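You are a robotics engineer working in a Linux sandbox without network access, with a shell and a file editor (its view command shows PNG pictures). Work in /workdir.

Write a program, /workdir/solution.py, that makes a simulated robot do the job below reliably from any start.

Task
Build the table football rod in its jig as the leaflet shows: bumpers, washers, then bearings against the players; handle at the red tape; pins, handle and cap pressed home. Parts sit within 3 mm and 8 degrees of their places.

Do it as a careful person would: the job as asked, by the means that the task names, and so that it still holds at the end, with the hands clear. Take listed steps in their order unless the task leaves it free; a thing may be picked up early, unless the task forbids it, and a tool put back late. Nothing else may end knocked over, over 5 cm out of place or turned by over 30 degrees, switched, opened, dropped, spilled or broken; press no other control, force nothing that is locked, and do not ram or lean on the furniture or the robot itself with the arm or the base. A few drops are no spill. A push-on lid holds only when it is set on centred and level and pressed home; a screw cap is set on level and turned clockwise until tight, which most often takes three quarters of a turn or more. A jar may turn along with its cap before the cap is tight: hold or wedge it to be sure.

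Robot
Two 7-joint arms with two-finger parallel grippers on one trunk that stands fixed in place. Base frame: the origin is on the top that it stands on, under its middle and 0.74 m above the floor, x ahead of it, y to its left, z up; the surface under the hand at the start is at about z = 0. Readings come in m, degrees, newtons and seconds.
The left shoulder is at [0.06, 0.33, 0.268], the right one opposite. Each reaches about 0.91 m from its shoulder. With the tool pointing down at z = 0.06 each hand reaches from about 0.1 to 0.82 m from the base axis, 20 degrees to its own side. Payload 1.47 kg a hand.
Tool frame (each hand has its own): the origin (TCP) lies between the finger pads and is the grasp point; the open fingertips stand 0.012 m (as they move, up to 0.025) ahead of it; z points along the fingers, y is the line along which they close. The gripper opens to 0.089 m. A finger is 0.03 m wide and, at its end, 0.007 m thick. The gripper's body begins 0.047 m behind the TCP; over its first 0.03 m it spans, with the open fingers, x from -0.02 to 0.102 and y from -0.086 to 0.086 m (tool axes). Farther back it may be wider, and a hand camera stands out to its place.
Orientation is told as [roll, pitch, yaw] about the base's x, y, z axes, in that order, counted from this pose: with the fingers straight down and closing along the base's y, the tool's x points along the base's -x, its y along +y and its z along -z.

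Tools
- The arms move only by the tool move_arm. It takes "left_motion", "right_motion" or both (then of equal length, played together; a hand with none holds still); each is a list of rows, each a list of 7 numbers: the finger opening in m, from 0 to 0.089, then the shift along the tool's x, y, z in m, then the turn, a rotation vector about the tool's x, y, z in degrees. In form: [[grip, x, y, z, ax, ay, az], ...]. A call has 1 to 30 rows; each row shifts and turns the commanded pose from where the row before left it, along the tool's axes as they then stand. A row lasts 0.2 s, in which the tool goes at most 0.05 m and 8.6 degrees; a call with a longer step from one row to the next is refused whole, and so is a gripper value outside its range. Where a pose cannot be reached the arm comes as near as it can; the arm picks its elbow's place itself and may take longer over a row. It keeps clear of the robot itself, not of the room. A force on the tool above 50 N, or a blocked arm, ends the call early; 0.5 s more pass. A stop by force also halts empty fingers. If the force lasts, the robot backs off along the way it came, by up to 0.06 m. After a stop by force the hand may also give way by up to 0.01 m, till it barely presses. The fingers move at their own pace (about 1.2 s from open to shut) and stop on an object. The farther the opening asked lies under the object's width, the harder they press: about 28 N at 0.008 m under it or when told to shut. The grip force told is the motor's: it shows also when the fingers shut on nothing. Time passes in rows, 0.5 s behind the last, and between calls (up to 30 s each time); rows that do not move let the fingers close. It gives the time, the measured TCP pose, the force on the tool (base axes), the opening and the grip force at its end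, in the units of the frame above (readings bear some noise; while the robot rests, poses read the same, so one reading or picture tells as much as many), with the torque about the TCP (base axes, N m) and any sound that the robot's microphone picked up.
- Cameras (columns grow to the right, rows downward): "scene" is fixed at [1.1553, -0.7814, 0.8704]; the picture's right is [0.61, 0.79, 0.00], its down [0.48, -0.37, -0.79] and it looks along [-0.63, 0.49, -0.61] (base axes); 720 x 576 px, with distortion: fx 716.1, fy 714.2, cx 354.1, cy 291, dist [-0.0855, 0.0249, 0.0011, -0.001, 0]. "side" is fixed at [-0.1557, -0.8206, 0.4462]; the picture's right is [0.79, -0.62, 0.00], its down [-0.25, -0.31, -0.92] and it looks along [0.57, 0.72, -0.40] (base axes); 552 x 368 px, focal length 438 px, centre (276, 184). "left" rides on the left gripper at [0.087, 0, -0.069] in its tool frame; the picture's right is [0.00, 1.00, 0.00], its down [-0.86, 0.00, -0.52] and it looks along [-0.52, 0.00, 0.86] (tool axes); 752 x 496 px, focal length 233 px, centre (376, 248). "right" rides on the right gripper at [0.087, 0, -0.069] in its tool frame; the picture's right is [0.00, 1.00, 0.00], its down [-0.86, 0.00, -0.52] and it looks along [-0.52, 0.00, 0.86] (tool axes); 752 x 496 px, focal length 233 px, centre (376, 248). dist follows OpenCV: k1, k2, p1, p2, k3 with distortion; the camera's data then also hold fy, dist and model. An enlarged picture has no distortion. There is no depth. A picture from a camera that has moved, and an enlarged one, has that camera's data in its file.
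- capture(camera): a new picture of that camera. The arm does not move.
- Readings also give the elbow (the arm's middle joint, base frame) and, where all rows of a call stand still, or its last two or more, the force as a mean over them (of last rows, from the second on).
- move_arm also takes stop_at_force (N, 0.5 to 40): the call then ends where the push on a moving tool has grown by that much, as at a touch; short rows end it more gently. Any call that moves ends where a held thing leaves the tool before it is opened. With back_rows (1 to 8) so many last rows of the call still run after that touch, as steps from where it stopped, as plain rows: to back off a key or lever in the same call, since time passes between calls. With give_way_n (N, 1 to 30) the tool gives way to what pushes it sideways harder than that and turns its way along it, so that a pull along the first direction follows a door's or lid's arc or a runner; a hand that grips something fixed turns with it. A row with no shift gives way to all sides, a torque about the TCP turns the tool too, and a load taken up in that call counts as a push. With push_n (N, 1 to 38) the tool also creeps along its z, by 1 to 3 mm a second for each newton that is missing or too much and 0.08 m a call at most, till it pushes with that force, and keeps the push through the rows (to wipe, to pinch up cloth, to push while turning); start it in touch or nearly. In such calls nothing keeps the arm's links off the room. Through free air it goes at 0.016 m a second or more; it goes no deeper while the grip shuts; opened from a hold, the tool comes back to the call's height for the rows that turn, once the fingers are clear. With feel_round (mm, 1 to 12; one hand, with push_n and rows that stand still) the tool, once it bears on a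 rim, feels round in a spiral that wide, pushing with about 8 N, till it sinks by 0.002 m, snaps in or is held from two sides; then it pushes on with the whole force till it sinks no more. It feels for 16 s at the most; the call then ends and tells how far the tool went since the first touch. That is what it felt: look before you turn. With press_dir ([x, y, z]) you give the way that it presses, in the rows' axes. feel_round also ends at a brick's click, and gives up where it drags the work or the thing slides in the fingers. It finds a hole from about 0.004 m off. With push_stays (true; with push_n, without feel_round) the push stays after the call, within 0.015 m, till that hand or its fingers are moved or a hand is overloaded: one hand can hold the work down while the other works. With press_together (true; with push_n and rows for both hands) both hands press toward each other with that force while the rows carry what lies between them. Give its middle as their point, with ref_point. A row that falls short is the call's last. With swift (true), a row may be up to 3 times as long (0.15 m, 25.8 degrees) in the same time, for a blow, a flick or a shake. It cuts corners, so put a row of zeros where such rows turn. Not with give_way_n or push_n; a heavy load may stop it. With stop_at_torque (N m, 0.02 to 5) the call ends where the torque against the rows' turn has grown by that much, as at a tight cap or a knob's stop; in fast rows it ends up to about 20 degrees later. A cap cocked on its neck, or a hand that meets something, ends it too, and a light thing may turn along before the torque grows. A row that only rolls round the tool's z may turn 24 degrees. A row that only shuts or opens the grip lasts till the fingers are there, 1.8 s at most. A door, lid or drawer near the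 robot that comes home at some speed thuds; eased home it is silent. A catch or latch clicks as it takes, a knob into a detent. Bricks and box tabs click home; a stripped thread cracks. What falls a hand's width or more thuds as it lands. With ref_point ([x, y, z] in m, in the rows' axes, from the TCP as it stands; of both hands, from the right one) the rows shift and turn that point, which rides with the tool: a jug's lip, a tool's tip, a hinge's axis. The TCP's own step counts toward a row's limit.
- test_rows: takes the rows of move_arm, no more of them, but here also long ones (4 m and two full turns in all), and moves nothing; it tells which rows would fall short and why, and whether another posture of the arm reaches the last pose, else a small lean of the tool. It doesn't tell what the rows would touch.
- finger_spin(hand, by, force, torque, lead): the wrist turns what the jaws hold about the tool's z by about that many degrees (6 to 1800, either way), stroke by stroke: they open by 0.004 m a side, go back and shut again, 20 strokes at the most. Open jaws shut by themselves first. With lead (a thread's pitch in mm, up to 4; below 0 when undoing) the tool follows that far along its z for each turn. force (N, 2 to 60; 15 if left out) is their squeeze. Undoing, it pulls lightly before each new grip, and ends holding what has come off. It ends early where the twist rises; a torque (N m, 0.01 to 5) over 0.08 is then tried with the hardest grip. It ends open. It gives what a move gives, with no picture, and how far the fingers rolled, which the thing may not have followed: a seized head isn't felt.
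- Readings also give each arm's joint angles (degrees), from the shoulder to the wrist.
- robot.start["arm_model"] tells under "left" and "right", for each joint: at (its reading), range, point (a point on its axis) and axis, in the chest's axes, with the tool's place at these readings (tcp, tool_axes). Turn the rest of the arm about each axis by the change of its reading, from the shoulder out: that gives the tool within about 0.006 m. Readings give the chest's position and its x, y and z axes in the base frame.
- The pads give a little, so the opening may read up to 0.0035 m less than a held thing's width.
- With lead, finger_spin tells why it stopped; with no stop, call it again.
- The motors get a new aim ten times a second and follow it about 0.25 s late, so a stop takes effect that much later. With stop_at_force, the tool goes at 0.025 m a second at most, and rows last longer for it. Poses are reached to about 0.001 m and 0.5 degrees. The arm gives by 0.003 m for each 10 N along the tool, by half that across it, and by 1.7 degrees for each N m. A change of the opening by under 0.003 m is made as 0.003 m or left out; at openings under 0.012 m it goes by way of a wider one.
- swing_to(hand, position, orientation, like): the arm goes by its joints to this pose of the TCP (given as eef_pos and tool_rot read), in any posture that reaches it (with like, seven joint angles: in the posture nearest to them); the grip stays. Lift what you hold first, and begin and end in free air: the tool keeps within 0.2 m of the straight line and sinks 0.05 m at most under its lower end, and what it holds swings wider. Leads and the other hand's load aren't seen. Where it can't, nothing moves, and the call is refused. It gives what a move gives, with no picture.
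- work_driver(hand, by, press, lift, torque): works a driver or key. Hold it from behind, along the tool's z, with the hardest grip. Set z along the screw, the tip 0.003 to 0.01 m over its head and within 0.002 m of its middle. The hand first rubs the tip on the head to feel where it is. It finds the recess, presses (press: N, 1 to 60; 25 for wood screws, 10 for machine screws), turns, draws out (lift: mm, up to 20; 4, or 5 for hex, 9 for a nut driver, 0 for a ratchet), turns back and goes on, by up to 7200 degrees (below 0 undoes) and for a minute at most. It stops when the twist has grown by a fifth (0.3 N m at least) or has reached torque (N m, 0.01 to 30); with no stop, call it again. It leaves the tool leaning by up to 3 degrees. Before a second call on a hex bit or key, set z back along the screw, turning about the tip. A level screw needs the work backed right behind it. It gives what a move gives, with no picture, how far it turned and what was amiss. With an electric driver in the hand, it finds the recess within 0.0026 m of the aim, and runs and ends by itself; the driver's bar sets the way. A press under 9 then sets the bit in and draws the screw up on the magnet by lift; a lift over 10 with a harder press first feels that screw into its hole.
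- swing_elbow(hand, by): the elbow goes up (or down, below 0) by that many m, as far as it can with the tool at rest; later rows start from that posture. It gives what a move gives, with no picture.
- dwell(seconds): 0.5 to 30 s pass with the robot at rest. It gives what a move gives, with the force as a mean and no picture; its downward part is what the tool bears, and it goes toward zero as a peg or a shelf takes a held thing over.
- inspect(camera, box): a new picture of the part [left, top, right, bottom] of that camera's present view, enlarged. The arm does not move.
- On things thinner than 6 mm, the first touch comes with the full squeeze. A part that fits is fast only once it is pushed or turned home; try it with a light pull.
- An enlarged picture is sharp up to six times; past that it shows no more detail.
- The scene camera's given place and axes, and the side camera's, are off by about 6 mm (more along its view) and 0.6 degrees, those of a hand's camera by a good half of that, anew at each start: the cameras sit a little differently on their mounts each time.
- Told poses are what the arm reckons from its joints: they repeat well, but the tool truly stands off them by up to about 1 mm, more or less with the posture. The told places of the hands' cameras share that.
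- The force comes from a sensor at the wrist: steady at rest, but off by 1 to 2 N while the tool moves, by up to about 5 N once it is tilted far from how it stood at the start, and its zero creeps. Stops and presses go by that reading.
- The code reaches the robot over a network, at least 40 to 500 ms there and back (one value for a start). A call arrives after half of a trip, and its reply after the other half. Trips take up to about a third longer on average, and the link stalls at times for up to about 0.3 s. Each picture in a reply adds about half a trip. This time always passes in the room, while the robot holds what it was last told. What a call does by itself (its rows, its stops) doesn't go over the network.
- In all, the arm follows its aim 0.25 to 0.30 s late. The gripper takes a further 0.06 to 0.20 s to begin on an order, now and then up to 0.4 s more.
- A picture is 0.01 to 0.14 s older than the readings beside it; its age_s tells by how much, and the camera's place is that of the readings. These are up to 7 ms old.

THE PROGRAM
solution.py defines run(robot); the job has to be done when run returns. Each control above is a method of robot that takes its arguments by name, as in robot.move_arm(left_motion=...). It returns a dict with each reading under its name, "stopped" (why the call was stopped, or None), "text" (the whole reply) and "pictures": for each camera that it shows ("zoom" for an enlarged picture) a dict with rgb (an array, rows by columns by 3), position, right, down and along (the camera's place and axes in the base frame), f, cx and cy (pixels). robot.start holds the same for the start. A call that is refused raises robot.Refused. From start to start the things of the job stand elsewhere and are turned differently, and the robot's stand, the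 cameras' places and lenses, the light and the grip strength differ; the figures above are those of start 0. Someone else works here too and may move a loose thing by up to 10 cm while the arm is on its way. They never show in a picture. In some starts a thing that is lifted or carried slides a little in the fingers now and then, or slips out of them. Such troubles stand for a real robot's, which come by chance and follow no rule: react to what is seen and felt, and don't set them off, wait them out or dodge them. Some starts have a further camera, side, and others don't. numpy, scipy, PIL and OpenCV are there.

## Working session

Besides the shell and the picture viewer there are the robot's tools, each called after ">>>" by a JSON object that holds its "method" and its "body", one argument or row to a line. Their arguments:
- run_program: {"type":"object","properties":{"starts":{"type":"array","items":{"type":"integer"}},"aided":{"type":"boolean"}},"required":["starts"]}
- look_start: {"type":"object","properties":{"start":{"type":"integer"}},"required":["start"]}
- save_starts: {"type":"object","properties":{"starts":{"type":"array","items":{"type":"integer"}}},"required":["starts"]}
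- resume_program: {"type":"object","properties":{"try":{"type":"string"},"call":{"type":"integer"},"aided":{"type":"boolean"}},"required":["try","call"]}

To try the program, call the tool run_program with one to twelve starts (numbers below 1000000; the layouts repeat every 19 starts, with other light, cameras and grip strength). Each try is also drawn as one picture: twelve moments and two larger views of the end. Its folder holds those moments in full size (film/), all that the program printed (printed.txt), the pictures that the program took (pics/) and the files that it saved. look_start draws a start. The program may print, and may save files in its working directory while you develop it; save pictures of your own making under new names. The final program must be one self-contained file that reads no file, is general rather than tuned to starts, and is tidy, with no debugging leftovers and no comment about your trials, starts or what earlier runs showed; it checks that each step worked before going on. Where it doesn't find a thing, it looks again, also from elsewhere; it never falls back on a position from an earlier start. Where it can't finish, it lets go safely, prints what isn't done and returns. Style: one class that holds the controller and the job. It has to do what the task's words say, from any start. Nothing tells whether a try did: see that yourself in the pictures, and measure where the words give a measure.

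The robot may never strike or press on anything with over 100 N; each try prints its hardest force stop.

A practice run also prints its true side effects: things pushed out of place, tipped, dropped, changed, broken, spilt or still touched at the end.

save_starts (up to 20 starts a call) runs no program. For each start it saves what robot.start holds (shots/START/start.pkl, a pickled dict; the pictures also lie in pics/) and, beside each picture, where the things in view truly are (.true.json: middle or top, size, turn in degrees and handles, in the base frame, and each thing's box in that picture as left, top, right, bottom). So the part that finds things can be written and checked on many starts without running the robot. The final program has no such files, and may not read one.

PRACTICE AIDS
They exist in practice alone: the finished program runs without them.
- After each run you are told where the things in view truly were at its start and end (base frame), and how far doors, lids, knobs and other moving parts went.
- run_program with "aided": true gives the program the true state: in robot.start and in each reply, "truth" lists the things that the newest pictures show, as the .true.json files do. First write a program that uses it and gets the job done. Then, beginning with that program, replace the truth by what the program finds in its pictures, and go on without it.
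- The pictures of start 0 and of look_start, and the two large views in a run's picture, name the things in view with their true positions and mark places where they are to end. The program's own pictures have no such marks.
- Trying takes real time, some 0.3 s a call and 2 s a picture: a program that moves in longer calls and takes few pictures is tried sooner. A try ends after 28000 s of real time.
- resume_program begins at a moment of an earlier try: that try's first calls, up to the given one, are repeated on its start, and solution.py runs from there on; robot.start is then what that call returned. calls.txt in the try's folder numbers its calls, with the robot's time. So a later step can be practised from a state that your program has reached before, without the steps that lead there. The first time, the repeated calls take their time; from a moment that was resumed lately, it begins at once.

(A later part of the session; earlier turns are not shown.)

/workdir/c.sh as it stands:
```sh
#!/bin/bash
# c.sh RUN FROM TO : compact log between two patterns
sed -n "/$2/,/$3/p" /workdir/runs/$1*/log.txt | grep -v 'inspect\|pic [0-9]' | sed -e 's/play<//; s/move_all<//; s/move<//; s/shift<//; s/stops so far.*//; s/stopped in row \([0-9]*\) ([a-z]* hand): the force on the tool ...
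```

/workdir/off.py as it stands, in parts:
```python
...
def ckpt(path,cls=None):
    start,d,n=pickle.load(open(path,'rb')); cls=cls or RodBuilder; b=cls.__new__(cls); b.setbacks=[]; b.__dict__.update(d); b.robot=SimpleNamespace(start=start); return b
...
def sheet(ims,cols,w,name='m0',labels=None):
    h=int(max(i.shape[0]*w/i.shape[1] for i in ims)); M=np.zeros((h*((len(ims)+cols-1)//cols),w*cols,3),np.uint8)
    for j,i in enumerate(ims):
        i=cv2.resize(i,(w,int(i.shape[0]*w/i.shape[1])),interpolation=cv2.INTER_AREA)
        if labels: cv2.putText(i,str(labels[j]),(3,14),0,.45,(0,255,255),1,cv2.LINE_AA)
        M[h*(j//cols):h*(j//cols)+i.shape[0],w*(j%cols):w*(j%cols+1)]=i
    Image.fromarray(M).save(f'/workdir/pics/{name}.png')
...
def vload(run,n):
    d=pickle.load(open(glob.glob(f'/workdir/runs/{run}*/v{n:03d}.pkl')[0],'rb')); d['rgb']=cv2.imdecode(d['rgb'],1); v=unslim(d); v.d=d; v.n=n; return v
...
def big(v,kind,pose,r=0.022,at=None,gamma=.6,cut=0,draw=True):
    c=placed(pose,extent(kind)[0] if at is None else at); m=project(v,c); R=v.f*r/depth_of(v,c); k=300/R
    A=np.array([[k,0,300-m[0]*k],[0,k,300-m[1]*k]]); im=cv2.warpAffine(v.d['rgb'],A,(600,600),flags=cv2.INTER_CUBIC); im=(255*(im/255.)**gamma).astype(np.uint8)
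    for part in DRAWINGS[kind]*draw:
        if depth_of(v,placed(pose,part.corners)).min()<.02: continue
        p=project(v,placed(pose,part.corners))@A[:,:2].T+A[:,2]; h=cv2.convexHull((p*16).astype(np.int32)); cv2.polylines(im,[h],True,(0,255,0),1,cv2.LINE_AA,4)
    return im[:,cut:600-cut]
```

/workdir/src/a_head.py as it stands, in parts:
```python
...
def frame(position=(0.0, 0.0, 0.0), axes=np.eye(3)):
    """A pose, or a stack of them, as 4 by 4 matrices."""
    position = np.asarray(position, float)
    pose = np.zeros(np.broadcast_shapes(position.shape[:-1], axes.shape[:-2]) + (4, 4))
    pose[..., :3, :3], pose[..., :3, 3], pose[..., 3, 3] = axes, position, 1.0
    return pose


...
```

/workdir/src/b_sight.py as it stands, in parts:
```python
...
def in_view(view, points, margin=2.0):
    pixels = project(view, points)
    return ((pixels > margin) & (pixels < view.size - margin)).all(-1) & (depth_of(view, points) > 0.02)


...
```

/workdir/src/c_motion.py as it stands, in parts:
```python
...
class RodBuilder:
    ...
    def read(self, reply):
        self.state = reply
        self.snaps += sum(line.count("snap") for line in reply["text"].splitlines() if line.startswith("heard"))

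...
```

```bash
cd /workdir && cat > /tmp/x.py <<'EOF'
exec(open('/workdir/off.py').read())
b=ckpt('runs/053_start218/end.pkl'); N=len(glob.glob('runs/053_start218/v*.pkl')); p=np.array([.375,-.315,.008]); ims=[];L=[]
for n in range(1,N+1):
    v=vload('053_start218',n)
    if in_view(v,p,20): ims.append(big(v,'pin',frame(p),r=.045,at=[0,0,0],draw=False,gamma=1)); L.append(n)
sheet(ims[:12],6,210,labels=L); print(L)
EOF
python3 /tmp/x.py; W=150 ./c.sh 053_start219 "CHECKPOINT ck_player_2" "STEP player 2" | grep -E "fit|INHAND|feel_down|PLAN" | head -24
```

```text
[2, 3, 4, 8, 22, 24, 27, 31, 32, 36, 37, 38, 42, 45, 47, 50, 54, 55, 61, 62, 63, 64, 65]
  PLAN player 1 right direct 0.95 w40 dem0.00
  PLAN player 3 right direct 0.95 w40 dem0.00
186 set_grip<pick<fetch<fit_player  R p[179.8,-599.4,270.7] r[-0.2,-0.1,119.9] F[-0.1,0.1,-0.3] w60.0/0   
187 swing<travel<pick<fetch<fit_player  R p[180.6,-598.7,370.9] r[-0.2,0.1,119.9] F[0.4,0.1,0.1] w60.0/0 q[-65,-35,-1,124,0,90,-6]  
188 swing<travel<pick<fetch<fit_player  R p[484.7,-501.8,389.4] r[-0.3,0.3,-156.1] F[0.2,-0.2,-0.5] w60.0/0 q[-23,-3,1,93,0,89,-46]  
189 swing<travel<pick<fetch<fit_player  R p[624.4,-100.1,317.7] r[-0.1,0.2,-71.4] F[0.2,0.4,0] w60.0/0 q[21,29,2,62,0,88,-86]  
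190 swing<travel<pick<fetch<fit_player  R p[346.3,313.6,177.9] r[0.1,-0.1,12.4] F[-0.1,-0.2,0] w60.0/0 q[66,61,2,32,-1,87,-126]  
191 swing<travel<pick<fetch<fit_player  R p[345.7,314.5,78.2] r[0.1,-0.1,12.4] F[0,0.1,-0.3] w60.0/0 q[65,60,2,50,-2,70,-125]  
192 travel<pick<fetch<fit_player  R p[345.8,314.5,78.2] r[0.1,-0.1,12.4] F[-0.1,-0.2,-0.5] w60.0/0   
   fit player v[29] m0.73 [345.2,313.7,0] h12.5 d [0,-0.1,0] [0,0.0,0]
   fit player v[29] m0.73 [345.2,313.7,0] h12.5 d [0,-0.1,0] [0,0.0,0]
204 set_grip<pick<fetch<fit_player  R p[345.4,314.0,28.3] r[0.1,-0.1,12.4] F[0.2,0.1,0.2] w40.1/20   
207 swing<travel<carry<fit_player  R p[392.3,119.5,142.4] r[-0.3,-0.6,7.3] F[-0.1,0.1,0.1] w40.1/20 q[50,22,4,103,-2,55,-132]  
208 swing<travel<carry<fit_player  R p[310.5,-120.5,108.4] r[0.1,0.2,0.1] F[0,0.0,-0.6] w40.1/20 q[41,-16,-1,156,0,41,-140]  
209 travel<carry<fit_player  R p[310.6,-120.0,108.4] r[0.1,0.2,0.1] F[-0.2,0,-0.3] w40.1/20   
   fit player v[30] m0.60 [309.5,-120.6,80.2] h0.2 d [0.8,-0.3,-0.1] [-0.1,-0.4,-0.1]
   fit player v[30] m0.61 [309.3,-120.5,80.3] h0.3 d [1.0,-0.3,-0.2] [-0.1,-0.3,-0.2]
  INHAND player ok [ 0.8 -0.3 -0.1] 0.4
212 feel_down <3.0N> R p[311.7,-119.3,63.1] r[0,0.3,-0.4] F[-0.3,-0.2,0.4] w40.1/20  STOP r5
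213 fit_player  R p[311.0,-119.6,67.1] r[0,0.3,-0.3] F[0.1,0.1,-0.5] w40.1/20   
221 feel_down <3.0N> R p[309.9,-120.1,62.8] r[0,0.3,-0.3] F[-0.1,0.6,-0.4] w40.1/20  STOP r5
222 fit_player  R p[310.1,-120.0,67.0] r[0,0.3,-0.4] F[0.2,-0.2,-0.5] w40.1/20   
224 feel_down <3.0N> R p[313.1,-118.8,63.1] r[0,0.3,-0.4] F[-0.2,0,0.3] w40.1/20  STOP r5
225 fit_player  R p[312.8,-119.4,66.9] r[0,0.3,-0.4] F[0.1,0,-0.6] w40.1/20   
```

View /workdir/pics/m0.png

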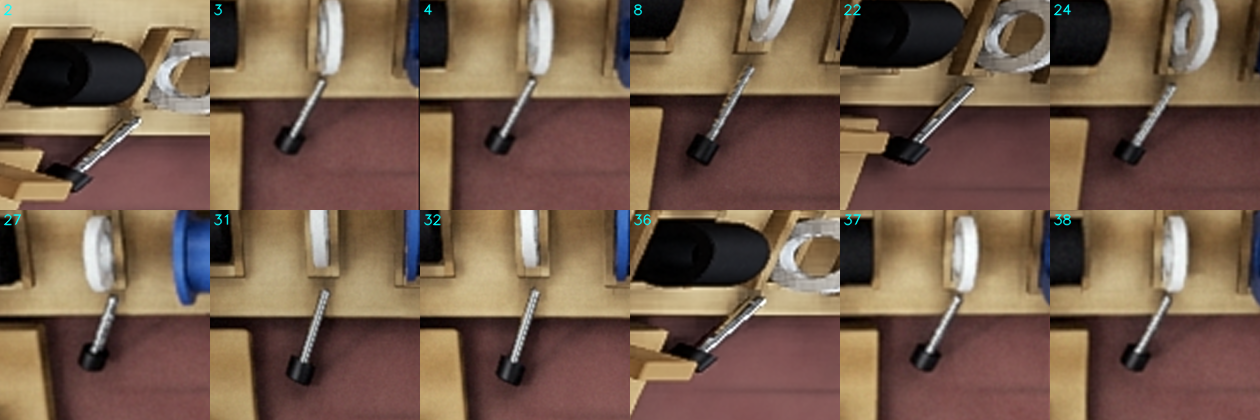

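```bash
cd /workdir && ls && wc -l src/*.py && cat src/a_head.py src/b_shapes.py
```

```text
__pycache__
build.sh
c.sh
cal0_0.npy
cal0_1.npy
dev.py
dev_a.py
dev_collect.py
dev_r.py
ed.py
kin.py
lg.sh
lib0.py
mont.py
off.py
pics
runs
shots
solution.py
src
src_bak1
start0
t1.py
t10.py
t11.py
t12.py
t2.py
t3.py
t4.py
t5.py
t6.py
t7.py
t8.py
t9.py
top.py
tr.py
v.py
vw.py
   145 src/a_head.py
   171 src/b_shapes.py
   227 src/b_sight.py
   371 src/c_motion.py
   259 src/d_vision.py
   248 src/e_handling.py
   422 src/f_job.py
     4 src/z_run.py
  1847 total
"""Builds the table football rod in its jig with two arms and their hand cameras."""

from itertools import product
from types import SimpleNamespace

import cv2
import numpy as np
from scipy.optimize import least_squares
from scipy.spatial import ConvexHull
from scipy.spatial.transform import Rotation

HANDS = ("left", "right")
SIDE = {"left": 1.0, "right": -1.0}
OTHER = {"left": "right", "right": "left"}
X, Y, Z = np.eye(3)
MM = 0.001
MAX_OPENING = 0.089


def unit(vector):
    return np.asarray(vector, float) / np.linalg.norm(vector)


def turn(axis, degrees):
    return Rotation.from_rotvec(np.multiply.outer(degrees, unit(axis)), degrees=True).as_matrix()


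def heading(vector):
    return np.degrees(np.arctan2(vector[..., 1], vector[..., 0]))


def wrap(degrees, period=360.0):
    return (degrees + period / 2) % period - period / 2


def attitude(yaw, pitch=0.0, roll=0.0):
    """Tool axes as columns. A positive pitch raises the camera's side of the hand."""
    return turn(Z, yaw) @ turn(Y, pitch) @ turn(X, roll) @ np.diag([-1.0, 1.0, -1.0])


def frame(position=(0.0, 0.0, 0.0), axes=np.eye(3)):
    """A pose, or a stack of them, as 4 by 4 matrices."""
    position = np.asarray(position, float)
    pose = np.zeros(np.broadcast_shapes(position.shape[:-1], axes.shape[:-2]) + (4, 4))
    pose[..., :3, :3], pose[..., :3, 3], pose[..., 3, 3] = axes, position, 1.0
    return pose


def spot(pose):
    return pose[..., :3, 3]


def axis(pose, index):
    return pose[..., :3, index]


def placed(pose, points):
    """Points of a frame, told in the frame that its pose is told in."""
    return np.asarray(points, float) @ np.swapaxes(pose[..., :3, :3], -1, -2) + (
        spot(pose)[..., None, :] if pose.ndim > 2 else spot(pose))


def inverse(pose):
    return np.linalg.inv(pose)


def shifted(pose, offset):
    return frame(offset) @ pose


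def turned_about(pose, point, degrees, direction=Z):
    return frame(point, turn(direction, degrees)) @ shifted(pose, -np.asarray(point))


def level_axes(pose):
    return turn(Z, heading(axis(pose, 0)))


def upright(pose):
    return abs(axis(pose, 0)[2]) > 0.9


def angle_between(first, second):
    return float(np.degrees(np.linalg.norm(Rotation.from_matrix(first[:3, :3].T @ second[:3, :3]).as_rotvec())))


def apart(first, second, distance, degrees):
    return np.linalg.norm(spot(first) - spot(second)) > distance or angle_between(first, second) > degrees


def tip_reach(opening):
    """How far the fingertips stand ahead of the TCP at this opening."""
    return float(np.interp(opening, [0.0, 0.016, 0.032, 0.045, 0.06, 0.089],
                           [0.0241, 0.0249, 0.0246, 0.0235, 0.021, 0.0122]))


def lattice(low, high, spacing):
    """Points on the faces of a box."""
    lines = [np.linspace(a, b, int(np.ceil(abs(b - a) / spacing)) + 1) for a, b in zip(low, high)]
    points = np.stack(np.meshgrid(*lines), -1).reshape(-1, 3)
    return points[(np.isclose(points, low) | np.isclose(points, high)).any(1)]


def hand_cloud(opening):
    """Points on the gripper in the tool frame, and the room that each of them needs."""
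    half, tip = opening / 2 / MM, tip_reach(opening) / MM
    finger = [((-11, half, tip - 4), (11, half + 7, tip), 5, 0),
              ((-15, half, tip - 34), (15, half + 7, tip - 4), 8, 0),
              ((-9, half + 7, tip - 42), (9, half + 13.5, tip - 8), 9, 0),
              ((-14, half + 4, tip - 58), (14, half + 22, tip - 42), 14, 2),
              ((-16, 10, -47), (16, 52 + half * 0.6, tip - 58), 20, 3),
              ((-22, 10, -77), (30, 66 + half * 0.45, -47), 26, 4),
              ((30, 12, -100), (102, 46, -50), 25, 4),
              ((-43, 12, -150), (43, 45, -64), 29, 4)]
    points = [lattice(low, high, spacing) for low, high, spacing, _ in finger]
    room = np.concatenate([np.full(len(part), row[3]) for part, row in zip(points, finger)])
    points = np.concatenate(points)
    return np.concatenate([points, points * [1, -1, 1]]) * MM, np.tile(room, 2) * MM


def project(view, points):
    local = (np.asarray(points, float) - spot(view.pose)) @ view.pose[:3, :3]
    return view.centre + view.f * local[..., :2] / np.maximum(local[..., 2:], 1e-4)


def sight(view, pixels):
    flat = (np.asarray(pixels, float) - view.centre) / view.f
    return np.concatenate([flat, np.ones_like(flat[..., :1])], -1) @ view.pose[:3, :3].T


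def on_plane(view, pixels, origin, normal=Z):
    """Where the lines of sight meet a plane."""
    rays, eye = sight(view, pixels), spot(view.pose)
    return eye + rays * (((origin - eye) @ normal) / (rays @ normal))[..., None]


def twist(values):
    """The pose that a shift and a rotation vector stand for."""
    return frame(values[:3], Rotation.from_rotvec(values[3:]).as_matrix())


def told_pose(picture):
    axes = np.column_stack([picture["right"], picture["down"], picture["along"]])
    return frame(picture["position"], Rotation.from_matrix(axes).as_matrix())


def piece(colour, corners, solid=True):
    """A convex piece of a drawing, from its corners in mm. Markings are not solid."""
    corners = np.array(corners, float) * MM
    return SimpleNamespace(colour=colour, corners=corners, solid=solid, low=corners.min(0), high=corners.max(0),
                           planes=np.unique(ConvexHull(corners).equations.round(7), axis=0))


def block(colour, x, y, z, solid=True):
    x, y, z = [(-side, side) if np.isscalar(side) else side for side in (x, y, z)]
    return piece(colour, [(a, b, c) for a in x for b in y for c in z], solid)


def gap_to(pose, part, point):
    """From the box round a piece to a point, in the piece's axes."""
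    local = (point - spot(pose)) @ pose[:3, :3]
    return local - np.clip(local, part.low, part.high)


def circle(radius, count=28):
    angles = np.linspace(0.0, 2 * np.pi, count, endpoint=False)
    return radius * np.column_stack([np.cos(angles), np.sin(angles)])


def turned(colour, profile, z=0.0, y=0.0, solid=True):
    """A piece that is round about x, from pairs of x and radius."""
    return piece(colour, [(x, y + a, z + b) for x, radius in profile for a, b in circle(radius)], solid)


def dot(colour, x, y, z, radius):
    return piece(colour, [(x + a, y + b, z + c) for a, b in circle(radius, 20) for c in (-0.1, 0.1)], False)


def jaws(profile):
    """The two halves of a V block, from pairs of x and z."""
    return [piece("yellow", [(sign * x, y, z) for x, z in profile for y in (-19.8, 19.8)]) for sign in (-1, 1)]


def extent(kind):
    """The middle of a thing in its own frame, and the radius round it."""
    corners = np.concatenate([part.corners for part in DRAWINGS[kind]])
    middle = (corners.min(0) + corners.max(0)) / 2
    return middle, float(np.linalg.norm(corners - middle, axis=1).max())


def half_length(kind):
    return max(part.high[0] for part in DRAWINGS[kind])


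# The kit. Players and chests have their origin under the pin hole and x toward the head; round parts
# have x along their axis, toward the pin's point and toward the mouth of the cap and of the handle.
STATIONS = (-170, 0, 170)
SCREWS = np.array([(x, y, 12.0) for x in (-62.0, 38.0) for y in (-85.0, 85.0)]) * MM
NESTS = [(kind, x, y, wide, long) for x in (-34, 34)
         for kind, y, wide, long in (("bumper", 117, 17, 15), ("washer", 69, 18.5, 6.5), ("bearing", 21, 23.5, 18))]
NESTS += [("cap", 34, -52, 15, 15), ("handle", -34, -80, 19, 59)]
MARKINGS = [turned("red", [(-365, 8.1), (-345, 8.1)], solid=False)] + [dot("black", x, 0, 8, 2.6) for x in STATIONS]
DRAWINGS = {
    "player": [block("yellow", 20, 15, (0, 6.5)), *jaws([(4.6, 6.5), (4.6, 9.3), (10.2, 15), (20, 15), (20, 6.5)]),
               dot("black", 0, 0, 6.5, 2.8), block("white", (-35.4, -20.7), 12.5, (8, 23.6)),
               block("yellow", (-58.8, -35.4), 8.4, (11, 20)), block("black", (-72.3, -58.8), 10.6, (9.5, 22)),
               turned("skin", [(24, 6), (30, 10), (37.6, 10.2)], 15.5),
               turned("hair", [(37.6, 10.5), (42.5, 9), (46.2, 4)], 15.5)],
    "chest": [*jaws([(4.6, 8), (4.6, 5.6), (10.2, 0), (19.8, 0), (19.8, 8)]), block("yellow", 19.8, 14.8, (8, 13.7)),
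              dot("black", 0, 0, 13.7, 2.9), block("white", 18.8, (8, 12), (13.6, 13.8), False),
              block("white", 18.8, (-12, -8), (13.6, 13.8), False)],
    "pin": [turned("black", [(-4, 5.3), (-3.2, 6), (4, 6)]), turned("steel", [(4, 2.15), (31.3, 2.15), (33, 1)])],
    "bumper": [turned("black", [(-11, 13), (11, 13)])],
    "washer": [turned("white", [(-2.5, 14.5), (2.5, 14.5)])],
    "bearing": [turned("blue", [(-14, 19.6), (-10.8, 19.6)]), turned("blue", [(-10.8, 14), (10.8, 14)]),
                turned("blue", [(10.8, 19.6), (14, 19.6)])],
    "cap": [turned("grey", [(-10.8, 11.1), (10.8, 11.1)])],
    "handle": [turned("black", [(-54.5, 14.8), (54.5, 14.8)])],
    "rod": [turned("steel", [(x, 7.9), (x + 110, 7.9)]) for x in range(-440, 440, 110)] + MARKINGS,
    "markings": MARKINGS,
    "gleam": [turned("steel", [(x, 6.4), (x + 55, 6.4)]) for x in range(-440, 440, 55)] + MARKINGS[:1],
    "rest": [block("wood", 15, 25, (0, 14))] + [block("wood", x, 10, (14, 26)) for x in ((-15, -9), (9, 15))],
    "jig": [block("wood", (-73, 60), 215, (0, 12))]
           + [block("wood", 24, (y - 19, y + 19), (12, 30)) for y in STATIONS]
           + [block("wood", (51, 59), (y - 10, y + 10), (12, 47)) for y in STATIONS],
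    "screw": [dot("screw", 0, 0, 0, 4)],
    "tray": [block("wood", 66, 142, (0, 6))]
            + [block("wood", (x - wide, x + wide), (y - long, y + long), (6, 11)) for _, x, y, wide, long in NESTS],
    "pin block": [block("wood", 14, 60, (0, 25))],
    "dish": [piece("white", [(x + 22 * np.sign(x), y + 22 * np.sign(y), z) for x, y in circle(10, 18) @ turn(Z, 5)[:2, :2]
                             for z in (2, 18)]),
             turned("white", [(x, y) for x, y in circle(17.5, 18) if y > 1], 20.5)],
    "leaflet": [piece("white", [(x, y, z) for x, z in ((0, 0), (148, 264), (148, 0)) for y in (-210, 210)])],
}
COLOURS = {"table": (112, 74, 68), "wood": (187, 152, 95), "yellow": (215, 180, 45), "white": (225, 225, 225),
           "black": (24, 21, 21), "blue": (50, 90, 170), "grey": (130, 130, 133), "steel": (150, 145, 145),
           "screw": (150, 150, 155), "skin": (225, 175, 140), "hair": (55, 38, 32), "red": (200, 40, 35)}

# How many of each there are, the mark of a sure match, and the patch that gives one away: its colours,
# its size and its place on the thing (mm).
KIT = {kind: SimpleNamespace(count=count, sure=sure, colours=colours.split(), size=size, patch=patch)
       for kind, count, sure, colours, size, patch in (
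           ("jig", 1, 0.4, "wood", (133, 430), (-6.5, 0, 12)),
           ("leaflet", 1, 0.5, "white", (30, 400), (15, 0, 20)),
           ("tray", 1, 0.4, "wood", (132, 284), (0, 0, 6)),
           ("rod", 1, 0.4, "red", (14, 18), (-355, 0, 0)),
           ("player", 3, 0.36, "yellow wood", (34, 34), (0, 0, 10)),
           ("chest", 3, 0.36, "yellow wood white", (38, 38), (0, 0, 10)),
           ("pin block", 1, 0.4, "wood", (28, 120), (0, 0, 25)),
           ("rest", 2, 0.45, "wood", (30, 50), (0, 0, 14)),
           ("dish", 1, 0.4, "white grey", (60, 60), (0, 0, 18)),
           ("bearing", 2, 0.45, "blue", (28, 28), (0, 0, 0)),
           ("handle", 1, 0.5, "black", (100, 100), (0, 0, 0)),
           ("bumper", 2, 0.6, "black", (22, 22), (0, 0, 0)),
           ("washer", 2, 0.55, "white", (14, 14), (0, 0, 0)),
           ("cap", 1, 0.42, "grey", (18, 18), (0, 0, 0)),
           ("pin", 3, 0.58, "black", (9, 9), (0, 0, 0)))}
FIXTURES = ("jig", "leaflet", "tray", "pin block", "rest", "dish")
IN_TRAY = ("bumper", "washer", "bearing", "cap", "handle")

# For the larger things, the turns that are tried (to either side, and their step) and the shifts (m).
SWEEPS = {"jig": (12.0, 1.5, 0.02), "leaflet": (9.0, 3.0, 0.08), "tray": (12.0, 2.0, 0.02), "rod": (6.0, 0.5, 0.006),
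          "pin block": (12.0, 4.0, 0.012), "rest": (6.0, 6.0, 0.01), "dish": (45.0, 10.0, 0.01),
          "handle": (180.0, 10.0, 0.02)}

# How the parts lie when they are the right way up, and how those stand that have fallen on an end.
LIES = {kind: frame() for kind in KIT}
LIES.update({kind: frame(Z * DRAWINGS[kind][0].high[2], turn(Z, -90.0 if kind == "cap" else 90.0)) for kind in IN_TRAY},
            pin=frame(Z * 0.0065, turn(Y, 8.0)), rod=frame(Z * 0.022, turn(Z, 90.0)))
UPENDED = {kind: frame(Z * half_length(kind), turn(Y, 90.0)) for kind in IN_TRAY[:4]}
END_FOR_END = frame(axes=turn(Z, 180.0))

# Ways to take a part that lies with its x level: the closing line's turn from its y, its width there,
# the gripped spot along x and up, how far the tips pass it, the least height of the tips over the
# table (all mm), the hand's pitches, how far off the pad's middle the spot may be, and a demerit.
# A part sits exactly in the jaws only in the way without demerit; the others serve to fetch it out.
LEANS = (0, -15, 15, -30, 30)
GRIPS = {
    "player": [(0, 40, (0, 10), 7, 1.5, LEANS, 0, 0.0), (0, 25, (-39, 16), 7, 1.5, LEANS[:3], 0, 0.15),
               (0, 21, (-66, 16), 7, 1.5, LEANS, 8, 0.4)],
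    "chest": [(0, 30, (0, 12), 3.2, 8.8, (0,), 0, 0.0), (0, 40, (0, 5), 4, 1, LEANS, 8, 0.1),
              (90, 40, (0, 7), 5, 1, LEANS, 8, 0.1)],
    "pin": [(0, 12, (0, 0), 5, 0.8, (-8, 0, -15), 0, 0.0), (0, 4.3, (24, -3.3), 2.4, 0.8, LEANS[:3], 0, 0.3),
            (0, 4.3, (29, -4), 1.8, 0.8, LEANS[3:], 0, 0.35)]
           + [(yaw, 12, (0, 0), 3.2, 0.8, LEANS, 8, 0.1 + abs(yaw) / 150) for yaw in (0, 15, -15)]
           + [(yaw, 8.4, (0, 4.4), 1.8, 8.8, (0, -10, 10, -19, 19, -30, 30), 10, 0.3 + abs(yaw - 90) / 150)
              for yaw in (90, 75, 105)],
    "bumper": [(0, 26, (0, 0), 6, 1.5, LEANS, 0, 0.0)],
    "washer": [(0, 29, (0, 0), 7, 1.5, LEANS, 0, 0.0)],
    "bearing": [(0, 39, (0, 0), 9, 1.5, LEANS, 0, 0.0)],
    "cap": [(0, 22, (0, 0), 5, 1.5, LEANS, 0, 0.0)],
    "handle": [(0, 30, (0, 0), 7, 1.5, LEANS, 0, 0.0)],
}
UPENDED_GRIPS = {kind: [(yaw, GRIPS[kind][0][1], (0, 0), depth, 0.8, (-20, -30), aside, 0.0) for yaw in range(0, 180, 30)]
                 for kind, depth, aside in (("bumper", 5, 0), ("washer", 2, 9), ("bearing", 9, 0), ("cap", 5, 0))}
SQUEEZE = {"bumper": 0.003}
HOVER = 0.05
ARM_ROOM = 0.115
FAIR, TIGHT = 0.2, 0.12

# Places in the jig and on the rod (m): heights over the table, and distances from the rod's middle.
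PLAYER_FLOOR, ROD_HEIGHT, CHEST_TOP = 0.030, 0.0455, 0.060
ROD_END = 0.440
SEATS = {"bumper": 0.201, "washer": 0.2145, "bearing": 0.231, "cap": 0.435, "handle": 0.425}
THREAD = {"bumper": 0.026, "washer": 0.02, "bearing": 0.03, "cap": 0.0145, "handle": 0.066}
ON_ROD = (3, 0.5, 0.3, 0, 0.5, 0.5)
FINGER_EDGE = 0.015
FINGERTIP = ((-0.015, 0.004), (-0.011, 0.0), (0.011, 0.0), (0.015, 0.004))
PRESS, PUSH_FITS = 34.0, 5
GIVE = 0.0003
PECKS = ((0, 0), (0, 1.3), (0, -1.3), (-1.3, 0), (1.3, 0), (0, 2.6), (0, -2.6), (-1.3, 1.3), (-1.3, -1.3), (1.3, 1.3),
         (1.3, -1.3), (-2.6, 0), (2.6, 0))

# Where the hands stand to look over the table: how far ahead, how far to their sides, and their pitch.
STANDS = ((0.42, 0.25, 12.0), (0.25, 0.18, 0.0))
OTHER_STANDS = ((0.34, 0.14, 12.0), (0.42, 0.42, 12.0), (0.26, 0.34, 0.0))
```

```bash
cd /workdir && cat src/c_motion.py
```

```text
class Trouble(Exception):
    """The job cannot go on. Its argument says why."""


class Lost(Exception):
    """A thing has left the fingers. Its argument is that thing."""


class Blocked(Exception):
    """An arm did not get to where it was sent."""


class RodBuilder:
    """Drives the robot and does the job. Lengths are in m, angles in degrees, forces in N."""

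    def __init__(self, robot):
        self.robot = robot
        self.state = robot.start
        self.arms = robot.start["arm_model"]
        self.chest = np.array(robot.start["chest position"])
        self.bias = {hand: np.zeros(3) for hand in HANDS}
        self.aim = {hand: self.pose(hand) for hand in HANDS}
        self.opening = {hand: min(MAX_OPENING, self.width(hand)) for hand in HANDS}
        self.shoulder = {hand: self.chest + self.arms[hand]["point"][0] for hand in HANDS}
        self.mount, self.lens = {}, {}
        for hand in HANDS:
            picture = robot.start["pictures"][hand]
            tool = frame(spot(self.pose(hand)), np.array(self.arms[hand]["tool_axes"]).T)
            self.mount[hand] = inverse(tool) @ told_pose(picture)
            self.lens[hand] = picture["f"], np.array([picture["cx"], picture["cy"]]), picture["rgb"].shape[1::-1]
        self.mount_error = {hand: np.eye(4) for hand in HANDS}
        self.things = []
        self.table = None
        self.held = {hand: None for hand in HANDS}
        self.snaps = 0
        self.setbacks = []
        self.walls = [(frame(self.chest * [1, 1, 0]), block("grey", 45, 45, (0, 600)))]
        self.walls += [(frame(self.shoulder[hand] * [1, 1, 0], turn(Z, yaw)), block("white", half, half, (0, top)))
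                       for hand in HANDS for yaw in (0.0, 30.0, 60.0) for half, top in ((45, 330), (52, 12))]

    # ------------------------------------------------------------------ readings

    def read(self, reply):
        self.state = reply
        self.snaps += sum(line.count("snap") for line in reply["text"].splitlines() if line.startswith("heard"))

    def pose(self, hand):
        roll, pitch, yaw = self.state[hand + "_tool_rot"]
        return frame(self.state[hand + "_eef_pos"] - self.bias[hand], attitude(yaw, pitch, roll))

    def joints(self, hand):
        return np.array(self.state[hand + "_joint angles"], float)

    def width(self, hand):
        return self.state[hand + "_grip_width"]

    def force(self, hand):
        return np.array(self.state[hand + "_contact_force"])

    def held_pose(self, hand):
        return self.pose(hand) @ inverse(self.held[hand][1])

    def mind_hold(self):
        """Fingers that reach the opening asked for hold nothing."""
        for hand in HANDS:
            if self.held[hand] and self.width(hand) < self.opening[hand] + 0.0007:
                thing = self.held[hand][0]
                thing.pose, self.held[hand] = self.held_pose(hand), None
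                raise Lost(thing)

    # ------------------------------------------------------------------ kinematics and clearance

    def chain(self, hand, angles):
        """The tool's poses, and each joint's point and axis, for rows of joint angles."""
        arm = self.arms[hand]
        pose = frame(np.tile(self.chest, (len(angles), 1)))
        points, spins = [], []
        for point, spin, change in zip(arm["point"], arm["axis"], (angles - arm["at"]).T):
            points.append(placed(pose, [point])[:, 0])
            spins.append(pose[:, :3, :3] @ unit(spin))
            swing = turn(spin, change)
            pose = pose @ frame(point - swing @ point, swing)
        tool = Rotation.from_matrix(np.array(arm["tool_axes"]).T).as_matrix()
        return pose @ frame(arm["tcp"], tool), np.stack(points, 1), np.stack(spins, 1)

    def postures(self, hand, poses, seeds=None):
        """Joint angles with the elbow up for tool poses, and the degrees left to the nearest stop."""
        if seeds is None:
            seeds = np.tile([0.0, 0.0, 0.0, 125.0, 0.0, 55.0, 0.0], (len(poses), 1))
            wrist = spot(poses) - 0.2 * axis(poses, 2) - self.shoulder[hand]
            seeds[:, 0] = heading(wrist) * self.arms[hand]["axis"][0][2]
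            tool, _, spins = self.chain(hand, seeds)
            across = np.einsum("ni,ni->n", np.cross(axis(tool, 1), axis(poses, 1)), spins[:, 6])
            seeds[:, 6] = np.degrees(np.arctan2(across, np.einsum("ni,ni->n", axis(tool, 1), axis(poses, 1))))
        angles = np.array(seeds, float)
        low, high = np.array(self.arms[hand]["range"]).T
        for _ in range(30):
            tool, points, spins = self.chain(hand, angles)
            tilt = Rotation.from_matrix(poses[:, :3, :3] @ tool[:, :3, :3].swapaxes(1, 2)).as_rotvec()
            error = np.hstack([spot(poses) - spot(tool), 0.3 * tilt])
            lever = np.concatenate([np.cross(spins, spot(tool)[:, None] - points), 0.3 * spins], 2)
            solver = lever @ np.linalg.inv(lever.swapaxes(1, 2) @ lever + 1e-4 * np.eye(6))
            wish = np.radians(angles) * [0, 0, -0.5, 0, 0, 0, 0]
            rest = error - np.einsum("nji,nj->ni", lever, wish)
            step = wish + np.einsum("nji,ni->nj", solver, rest)
            angles += np.degrees(step / np.maximum(1.0, np.abs(step).max(1, keepdims=True) / 0.4))
            angles[:, 6] = wrap(angles[:, 6])
            angles[:, :6] = np.clip(angles[:, :6], low[:6], high[:6])
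        spare = np.minimum(angles - low, high - angles)
        spare[:, 3] = np.minimum(spare[:, 3], angles[:, 3] - 25.0)
        return angles, np.where(np.linalg.norm(error, axis=1) < 0.002, spare.min(1), -90.0)

    def pieces(self, skip=()):
        """The pieces of all known things that no hand holds, each with its thing's pose."""
        skip = [thing.name for thing in skip] + [held[0].name for held in self.held.values() if held]
        return [(thing.pose, part) for thing in self.things if thing.name not in skip for part in DRAWINGS[thing.kind]]

    def clearance(self, clouds, room, skip=(), enough=0.03):
        """How much more than its room each cloud of points keeps from the things in the room."""
        least = np.full(len(clouds), enough)
        reach = enough + np.max(room)
        low, high = clouds.min(1) - reach, clouds.max(1) + reach
        for pose, part in self.walls + self.pieces(skip):
            middle, half = placed(pose, (part.low + part.high) / 2), (part.high - part.low) / 2
            extent = np.abs(pose[:3, :3]) @ half
            near = ((middle + extent > low) & (middle - extent < high)).all(1)
            if part.solid and near.any():
                local = (clouds[near] - spot(pose)) @ pose[:3, :3]
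                outside = np.maximum(part.low - local, local - part.high)
                distance = np.sqrt((np.maximum(outside, 0.0) ** 2).sum(2)) + np.minimum(outside.max(2), 0.0)
                if len(part.planes) == 5:
                    distance = np.maximum(distance, (local @ part.planes[:, :3].T + part.planes[:, 3]).max(2))
                least[near] = np.minimum(least[near], (distance - room).min(1))
        return least

    def arm_clearance(self, hand, angles, opening, skip=(), load=()):
        """The same for the forearm, the hand and points that the hand carries, with the table and the parked arm."""
        tool, points, spins = self.chain(hand, angles)
        local, room = hand_cloud(opening)
        local = np.concatenate([local, np.reshape(load, (-1, 3))])
        room = np.concatenate([room, np.zeros(len(load))])
        elbow, wrist, flange = points[:, 3], points[:, 5], spot(tool) - 0.24 * axis(tool, 2)
        links = [elbow + (wrist - elbow) * share for share in np.linspace(0.3, 1.0, 7)]
        links += [flange, flange + 0.05 * axis(tool, 2), flange + 0.09 * axis(tool, 2)]
        clouds = np.concatenate([placed(tool, local), np.stack(links, 1)], 1)
        room = np.concatenate([room, np.full(len(links), 0.058)])
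        over_table = (clouds[:, :, 2] - room)[:, room > 0].min(1)
        aside = clouds - self.shoulder[OTHER[hand]]
        aside -= np.maximum(aside[..., 2:], 0.0) * [-0.3, SIDE[hand] * 0.67, 0.0]
        from_other = (np.linalg.norm(aside[..., :2], axis=2) - room).min(1) - ARM_ROOM
        return np.min([self.clearance(clouds, room, skip), over_table, from_other], 0)

    def rate(self, hand, poses, opening, skip=(), ample=0.006):
        """Marks tool poses from 1 (roomy and well in reach) down to below 0 (not possible)."""
        angles, spare = self.postures(hand, poses)
        marks = np.minimum((spare - 4.0) / 14.0, 1.0)
        able = marks > 0
        if able.any():
            free = np.minimum(self.arm_clearance(hand, angles[able], opening, skip) / ample, 1.0)
            marks[able] = np.minimum(marks[able], free) * 0.8 + 0.1 * (marks[able] + free) * (free > 0)
        for pose, share in (setback[1:] for setback in self.setbacks if setback[0] == hand):
            alike = (np.linalg.norm((spot(poses) - spot(pose)) * [1, 1, 0.4], axis=1) < 0.035) & (
                (poses[:, :3, :3] * pose[:3, :3]).sum((1, 2)) > 2.9)
            marks[alike & (marks > 0)] *= share
        return marks

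    # ------------------------------------------------------------------ moves

    def rows(self, hand, goal, step, least=1):
        """Rows that lead from the present aim to a pose along a straight line."""
        change = inverse(self.aim[hand]) @ goal
        spin = Rotation.from_matrix(change[:3, :3]).as_rotvec(degrees=True)
        count = int(np.ceil(max(least, np.linalg.norm(spot(change)) / step, np.linalg.norm(spin) / 8.0)))
        shifts = Rotation.from_rotvec(-np.outer(np.arange(count) / count, spin), degrees=True).apply(spot(change)) / count
        return [[self.opening[hand], *map(float, shift), *map(float, spin / count)] for shift in shifts]

    def still(self, hand, count=1):
        return [[self.opening[hand]] + [0.0] * 6] * count

    def play(self, motions, **options):
        """Plays the rows of one or both hands. Returns False if they did not run to their end."""
        length = max(len(rows) for rows in motions.values())
        motions = {hand: rows + self.still(hand, length - len(rows)) for hand, rows in motions.items()}
        for start in range(0, length, 30):
            part = {hand: rows[start:start + 30] for hand, rows in motions.items()}
            self.read(self.robot.move_arm(**{hand + "_motion": rows for hand, rows in part.items()}, **options))
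            cut = bool(self.state["stopped"]) or "out of reach" in self.state["text"]
            missed = []
            for hand, rows in part.items():
                before = after = self.aim[hand]
                for row in rows:
                    after = after @ twist([*row[1:4], *np.radians(row[4:])])
                way = spot(after) - spot(before)
                if f"{hand} hand out of reach" in self.state["text"] and apart(after, self.pose(hand), 0.003, 3.0):
                    missed.append((hand, after, 0.0))
                if cut and "on the row's line" in self.state["text"] and np.linalg.norm(way) > 1e-6:
                    after = shifted(before, unit(way) * ((spot(self.pose(hand)) - spot(before)) @ unit(way)))
                elif cut or "push_n" in options or "give_way_n" in options:
                    after = self.pose(hand)
                slack = 0.004 + 3 * GIVE * np.linalg.norm(self.force(hand))
                self.aim[hand] = after if np.linalg.norm(spot(after) - spot(self.pose(hand))) < slack else self.pose(hand)
            self.mind_hold()
            if missed:
                self.setbacks += missed
                raise Blocked("a pose is out of reach")
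            if cut:
                return False
        return True

    def move_all(self, poses, step=0.02, rest=0, **options):
        """Moves one hand or both to their poses, so that they arrive together."""
        count = max(len(self.rows(hand, pose, step)) for hand, pose in poses.items())
        return self.play({hand: self.rows(hand, pose, step, count) + self.still(hand, rest) for hand, pose in poses.items()},
                         **options)

    def move(self, hand, pose, step=0.04, **options):
        return self.move_all({hand: pose}, step, **options)

    def shift(self, hand, offset, **options):
        return self.move(hand, shifted(self.aim[hand], offset), **options)

    def shift_both(self, offset, **options):
        return self.move_all({hand: shifted(self.aim[hand], offset) for hand in HANDS}, **options)

    def press(self, goals, ways, force, snaps=1):
        """Pushes tools on along their ways in short steps, in line with their goals and keeping pace with each
        other, till all bear the force or so many snaps are heard. Eases off, and returns how short they stayed."""
        zero, snaps = {hand: self.force(hand) for hand in goals}, self.snaps + snaps
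        for _ in range(50):
            errors = {hand: spot(goal) - spot(self.pose(hand)) for hand, goal in goals.items()}
            short = {hand: errors[hand] @ ways[hand] for hand in goals}
            felt = {hand: self.force(hand) - zero[hand] for hand in goals}
            least = min(-felt[hand] @ ways[hand] for hand in goals)
            if least > force - 1.0 or self.snaps >= snaps or np.mean(list(short.values())) < -0.006:
                break
            steps = {hand: 0.75 * GIVE * (ways[hand] * min(force + 1.0, least + 5.0) + felt[hand])
                     + 0.5 * (errors[hand] - ways[hand] * short[hand]) for hand in goals}
            if not self.move_all({hand: shifted(self.aim[hand], steps[hand]) for hand in goals}):
                break
        self.move_all({hand: shifted(self.pose(hand), -ways[hand] * 0.003) for hand in goals}, step=0.0005)
        self.move_all({hand: shifted(self.aim[hand], -ways[hand] * 0.007) for hand in goals}, step=0.004)
        return short

    def settle(self, hand, pose, within=0.0005):
        """Moves to a pose and takes out what the joints' friction leaves of the way."""
        self.move(hand, pose, step=0.02, rest=1)
        for _ in range(6):
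            error = spot(pose) - spot(self.pose(hand))
            if np.linalg.norm(error) < within or np.linalg.norm(error) > 0.004:
                break
            self.shift(hand, error * 0.5)

    def set_grip(self, hand, opening):
        self.opening[hand] = float(np.clip(opening, 0.0, MAX_OPENING))
        self.play({hand: self.still(hand)})

    def grip_both(self, opening):
        self.opening = {hand: opening for hand in HANDS}
        self.play({hand: self.still(hand) for hand in HANDS})

    def swing(self, hand, pose, angles):
        roll, pitch, yaw = Rotation.from_matrix(pose[:3, :3] @ np.diag([-1.0, 1.0, -1.0])).as_euler("xyz", degrees=True)
        try:
            self.read(self.robot.swing_to(hand=hand, position=(spot(pose) + self.bias[hand]).tolist(),
                                          orientation=[roll, pitch, yaw], like=angles.tolist()))
        except self.robot.Refused:
            return self.move(hand, pose)
        self.aim[hand] = self.pose(hand) if self.state["stopped"] else pose
        self.mind_hold()
        return not self.state["stopped"]

    def route(self, hand, goal):
        """Postures that lead to a goal posture with the arm and its load clear of the room."""
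        ends = np.array([self.joints(hand), goal])
        poses = self.chain(hand, ends)[0]
        load = ()
        if self.held[hand]:
            thing, grasp = self.held[hand]
            load = placed(inverse(grasp), np.concatenate([lattice(part.low, part.high, 0.03)
                                                          for part in DRAWINGS[thing.kind] if part.solid]))
        wanted = min(0.02, self.arm_clearance(hand, ends, self.opening[hand], load=load).min() - 0.002)
        best = -np.inf, None
        for rise, hub in ((0, 0), (0, 0.12), (0.04, 0), (0.04, 0.16), (0.1, 0), (0.08, 0.22), (0.15, 0.3)):
            stops = list(ends)
            if rise:
                raised, spare = self.postures(hand, shifted(poses, Z * rise), ends)
                stops[1:1] = list(raised[spare > 0])
            if hub:
                middle = ends.mean(0)[None]
                pose = self.chain(hand, middle)[0]
                outward = (spot(pose)[0] - self.shoulder[hand]) * [1, 1, 0]
                pose[0, :3, 3] += unit(outward) * (np.clip(np.linalg.norm(outward), 0.27, 0.42) - np.linalg.norm(outward))
                pose[0, 2, 3] = max(hub, spot(poses)[:, 2].mean())
                middle, spare = self.postures(hand, pose, middle)
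                stops[len(stops) // 2:len(stops) // 2] = list(middle[spare > 0])
            way = np.concatenate([np.linspace(a, b, 3 + int(np.abs(b - a).max() / 4)) for a, b in zip(stops, stops[1:])])
            free = self.arm_clearance(hand, way, self.opening[hand], load=load).min()
            if free > best[0]:
                best = free, stops
            if free >= wanted:
                break
        return best[1]

    def travel(self, hand, pose):
        """Goes through free air to a pose, by the joints, in hops that stay near a checked path."""
        stops = self.route(hand, self.postures(hand, pose[None])[0][0])
        hops = []
        for first, last in zip(stops, stops[1:]):
            count = int(np.ceil(np.max(np.abs(last - first) / [50, 50, 50, 60, 90, 90, 170])))
            hops += list(np.linspace(first, last, max(count, 1) + 1)[1:])
        try:
            for angles, via in zip(hops, [*self.chain(hand, np.array(hops))[0][:-1], pose]):
                if not self.swing(hand, via, angles):
                    raise Blocked("an arm was stopped on its way")
        except Blocked:
            self.setbacks.append((hand, pose, 0.0))
            raise
        self.play({hand: self.still(hand)})

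    def park(self, hand):
        pose = frame(self.shoulder[hand] * [1, 1, 0] + [0.12, SIDE[hand] * 0.27, 0.27], attitude(180 + SIDE[hand] * 60))
        if apart(self.pose(hand), pose, 0.02, 10.0):
            self.travel(hand, pose)

    # ------------------------------------------------------------------ cameras

    def camera(self, hand, pose=None):
        """The whole view that the hand's camera has with the tool at a pose, without a picture."""
        f, centre, size = self.lens[hand]
        pose = self.pose(hand) if pose is None else pose
        return SimpleNamespace(f=f, centre=centre - 0.5, size=np.array(size, float),
                               pose=pose @ self.mount[hand] @ self.mount_error[hand])

    def enlarge(self, hand, box):
        picture = self.robot.inspect(camera=hand, box=[int(round(edge)) for edge in box])["pictures"]["zoom"]
        pose = shifted(told_pose(picture) @ self.mount_error[hand], -self.bias[hand])
        return make_view(picture, pose, [(self.pose(hand), part) for part in finger_pieces(self.width(hand))], hand)

    def snap(self, hand, point, span):
        """An enlarged picture of a region, span wide, round a point."""
        camera = self.camera(hand)
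        depth = max((point - spot(camera.pose)) @ axis(camera.pose, 2), 0.03)
        half = np.minimum(max(40.0, camera.f * span / depth / 2), camera.size / 2)
        middle = np.clip(project(camera, point), half, camera.size - half)
        return self.enlarge(hand, [*(middle - half), *(middle + half)])

    def viewpoint(self, hand, point, distance, yaw, slant=0.0):
        """Tool poses whose camera sees a point from this far, slant degrees off the plumb line."""
        axes = attitude(yaw, 12.0 - slant)
        line = axes @ turn(Y, -12.0) @ Z
        return frame(point - line * distance - axes @ spot(self.mount[hand]), axes)

    def visit(self, point, distance, yaws=range(0, 360, 30), slants=(0.0, 15.0, 30.0)):
        """Brings the camera of the hand that suits best over a point. Returns that hand."""
        options = []
        for hand in HANDS:
            poses = np.array([self.viewpoint(hand, point, distance, yaw, slant) for slant in slants for yaw in yaws])
            effort = np.abs(self.postures(hand, poses)[0] - self.joints(hand)).max(1)
            marks = self.rate(hand, poses, self.opening[hand], ample=0.02)
            marks -= (marks <= 0) + effort / 1000 + np.repeat(np.arange(len(slants)), len(yaws)) * 0.1
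            options.append((marks.max(), hand, poses[marks.argmax()]))
        mark, hand, pose = max(options, key=lambda option: option[0])
        if mark <= -1.0:
            return None
        self.park(OTHER[hand])
        try:
            self.travel(hand, pose)
        except Blocked:
            return self.visit(point, distance, yaws, slants)
        return hand
```

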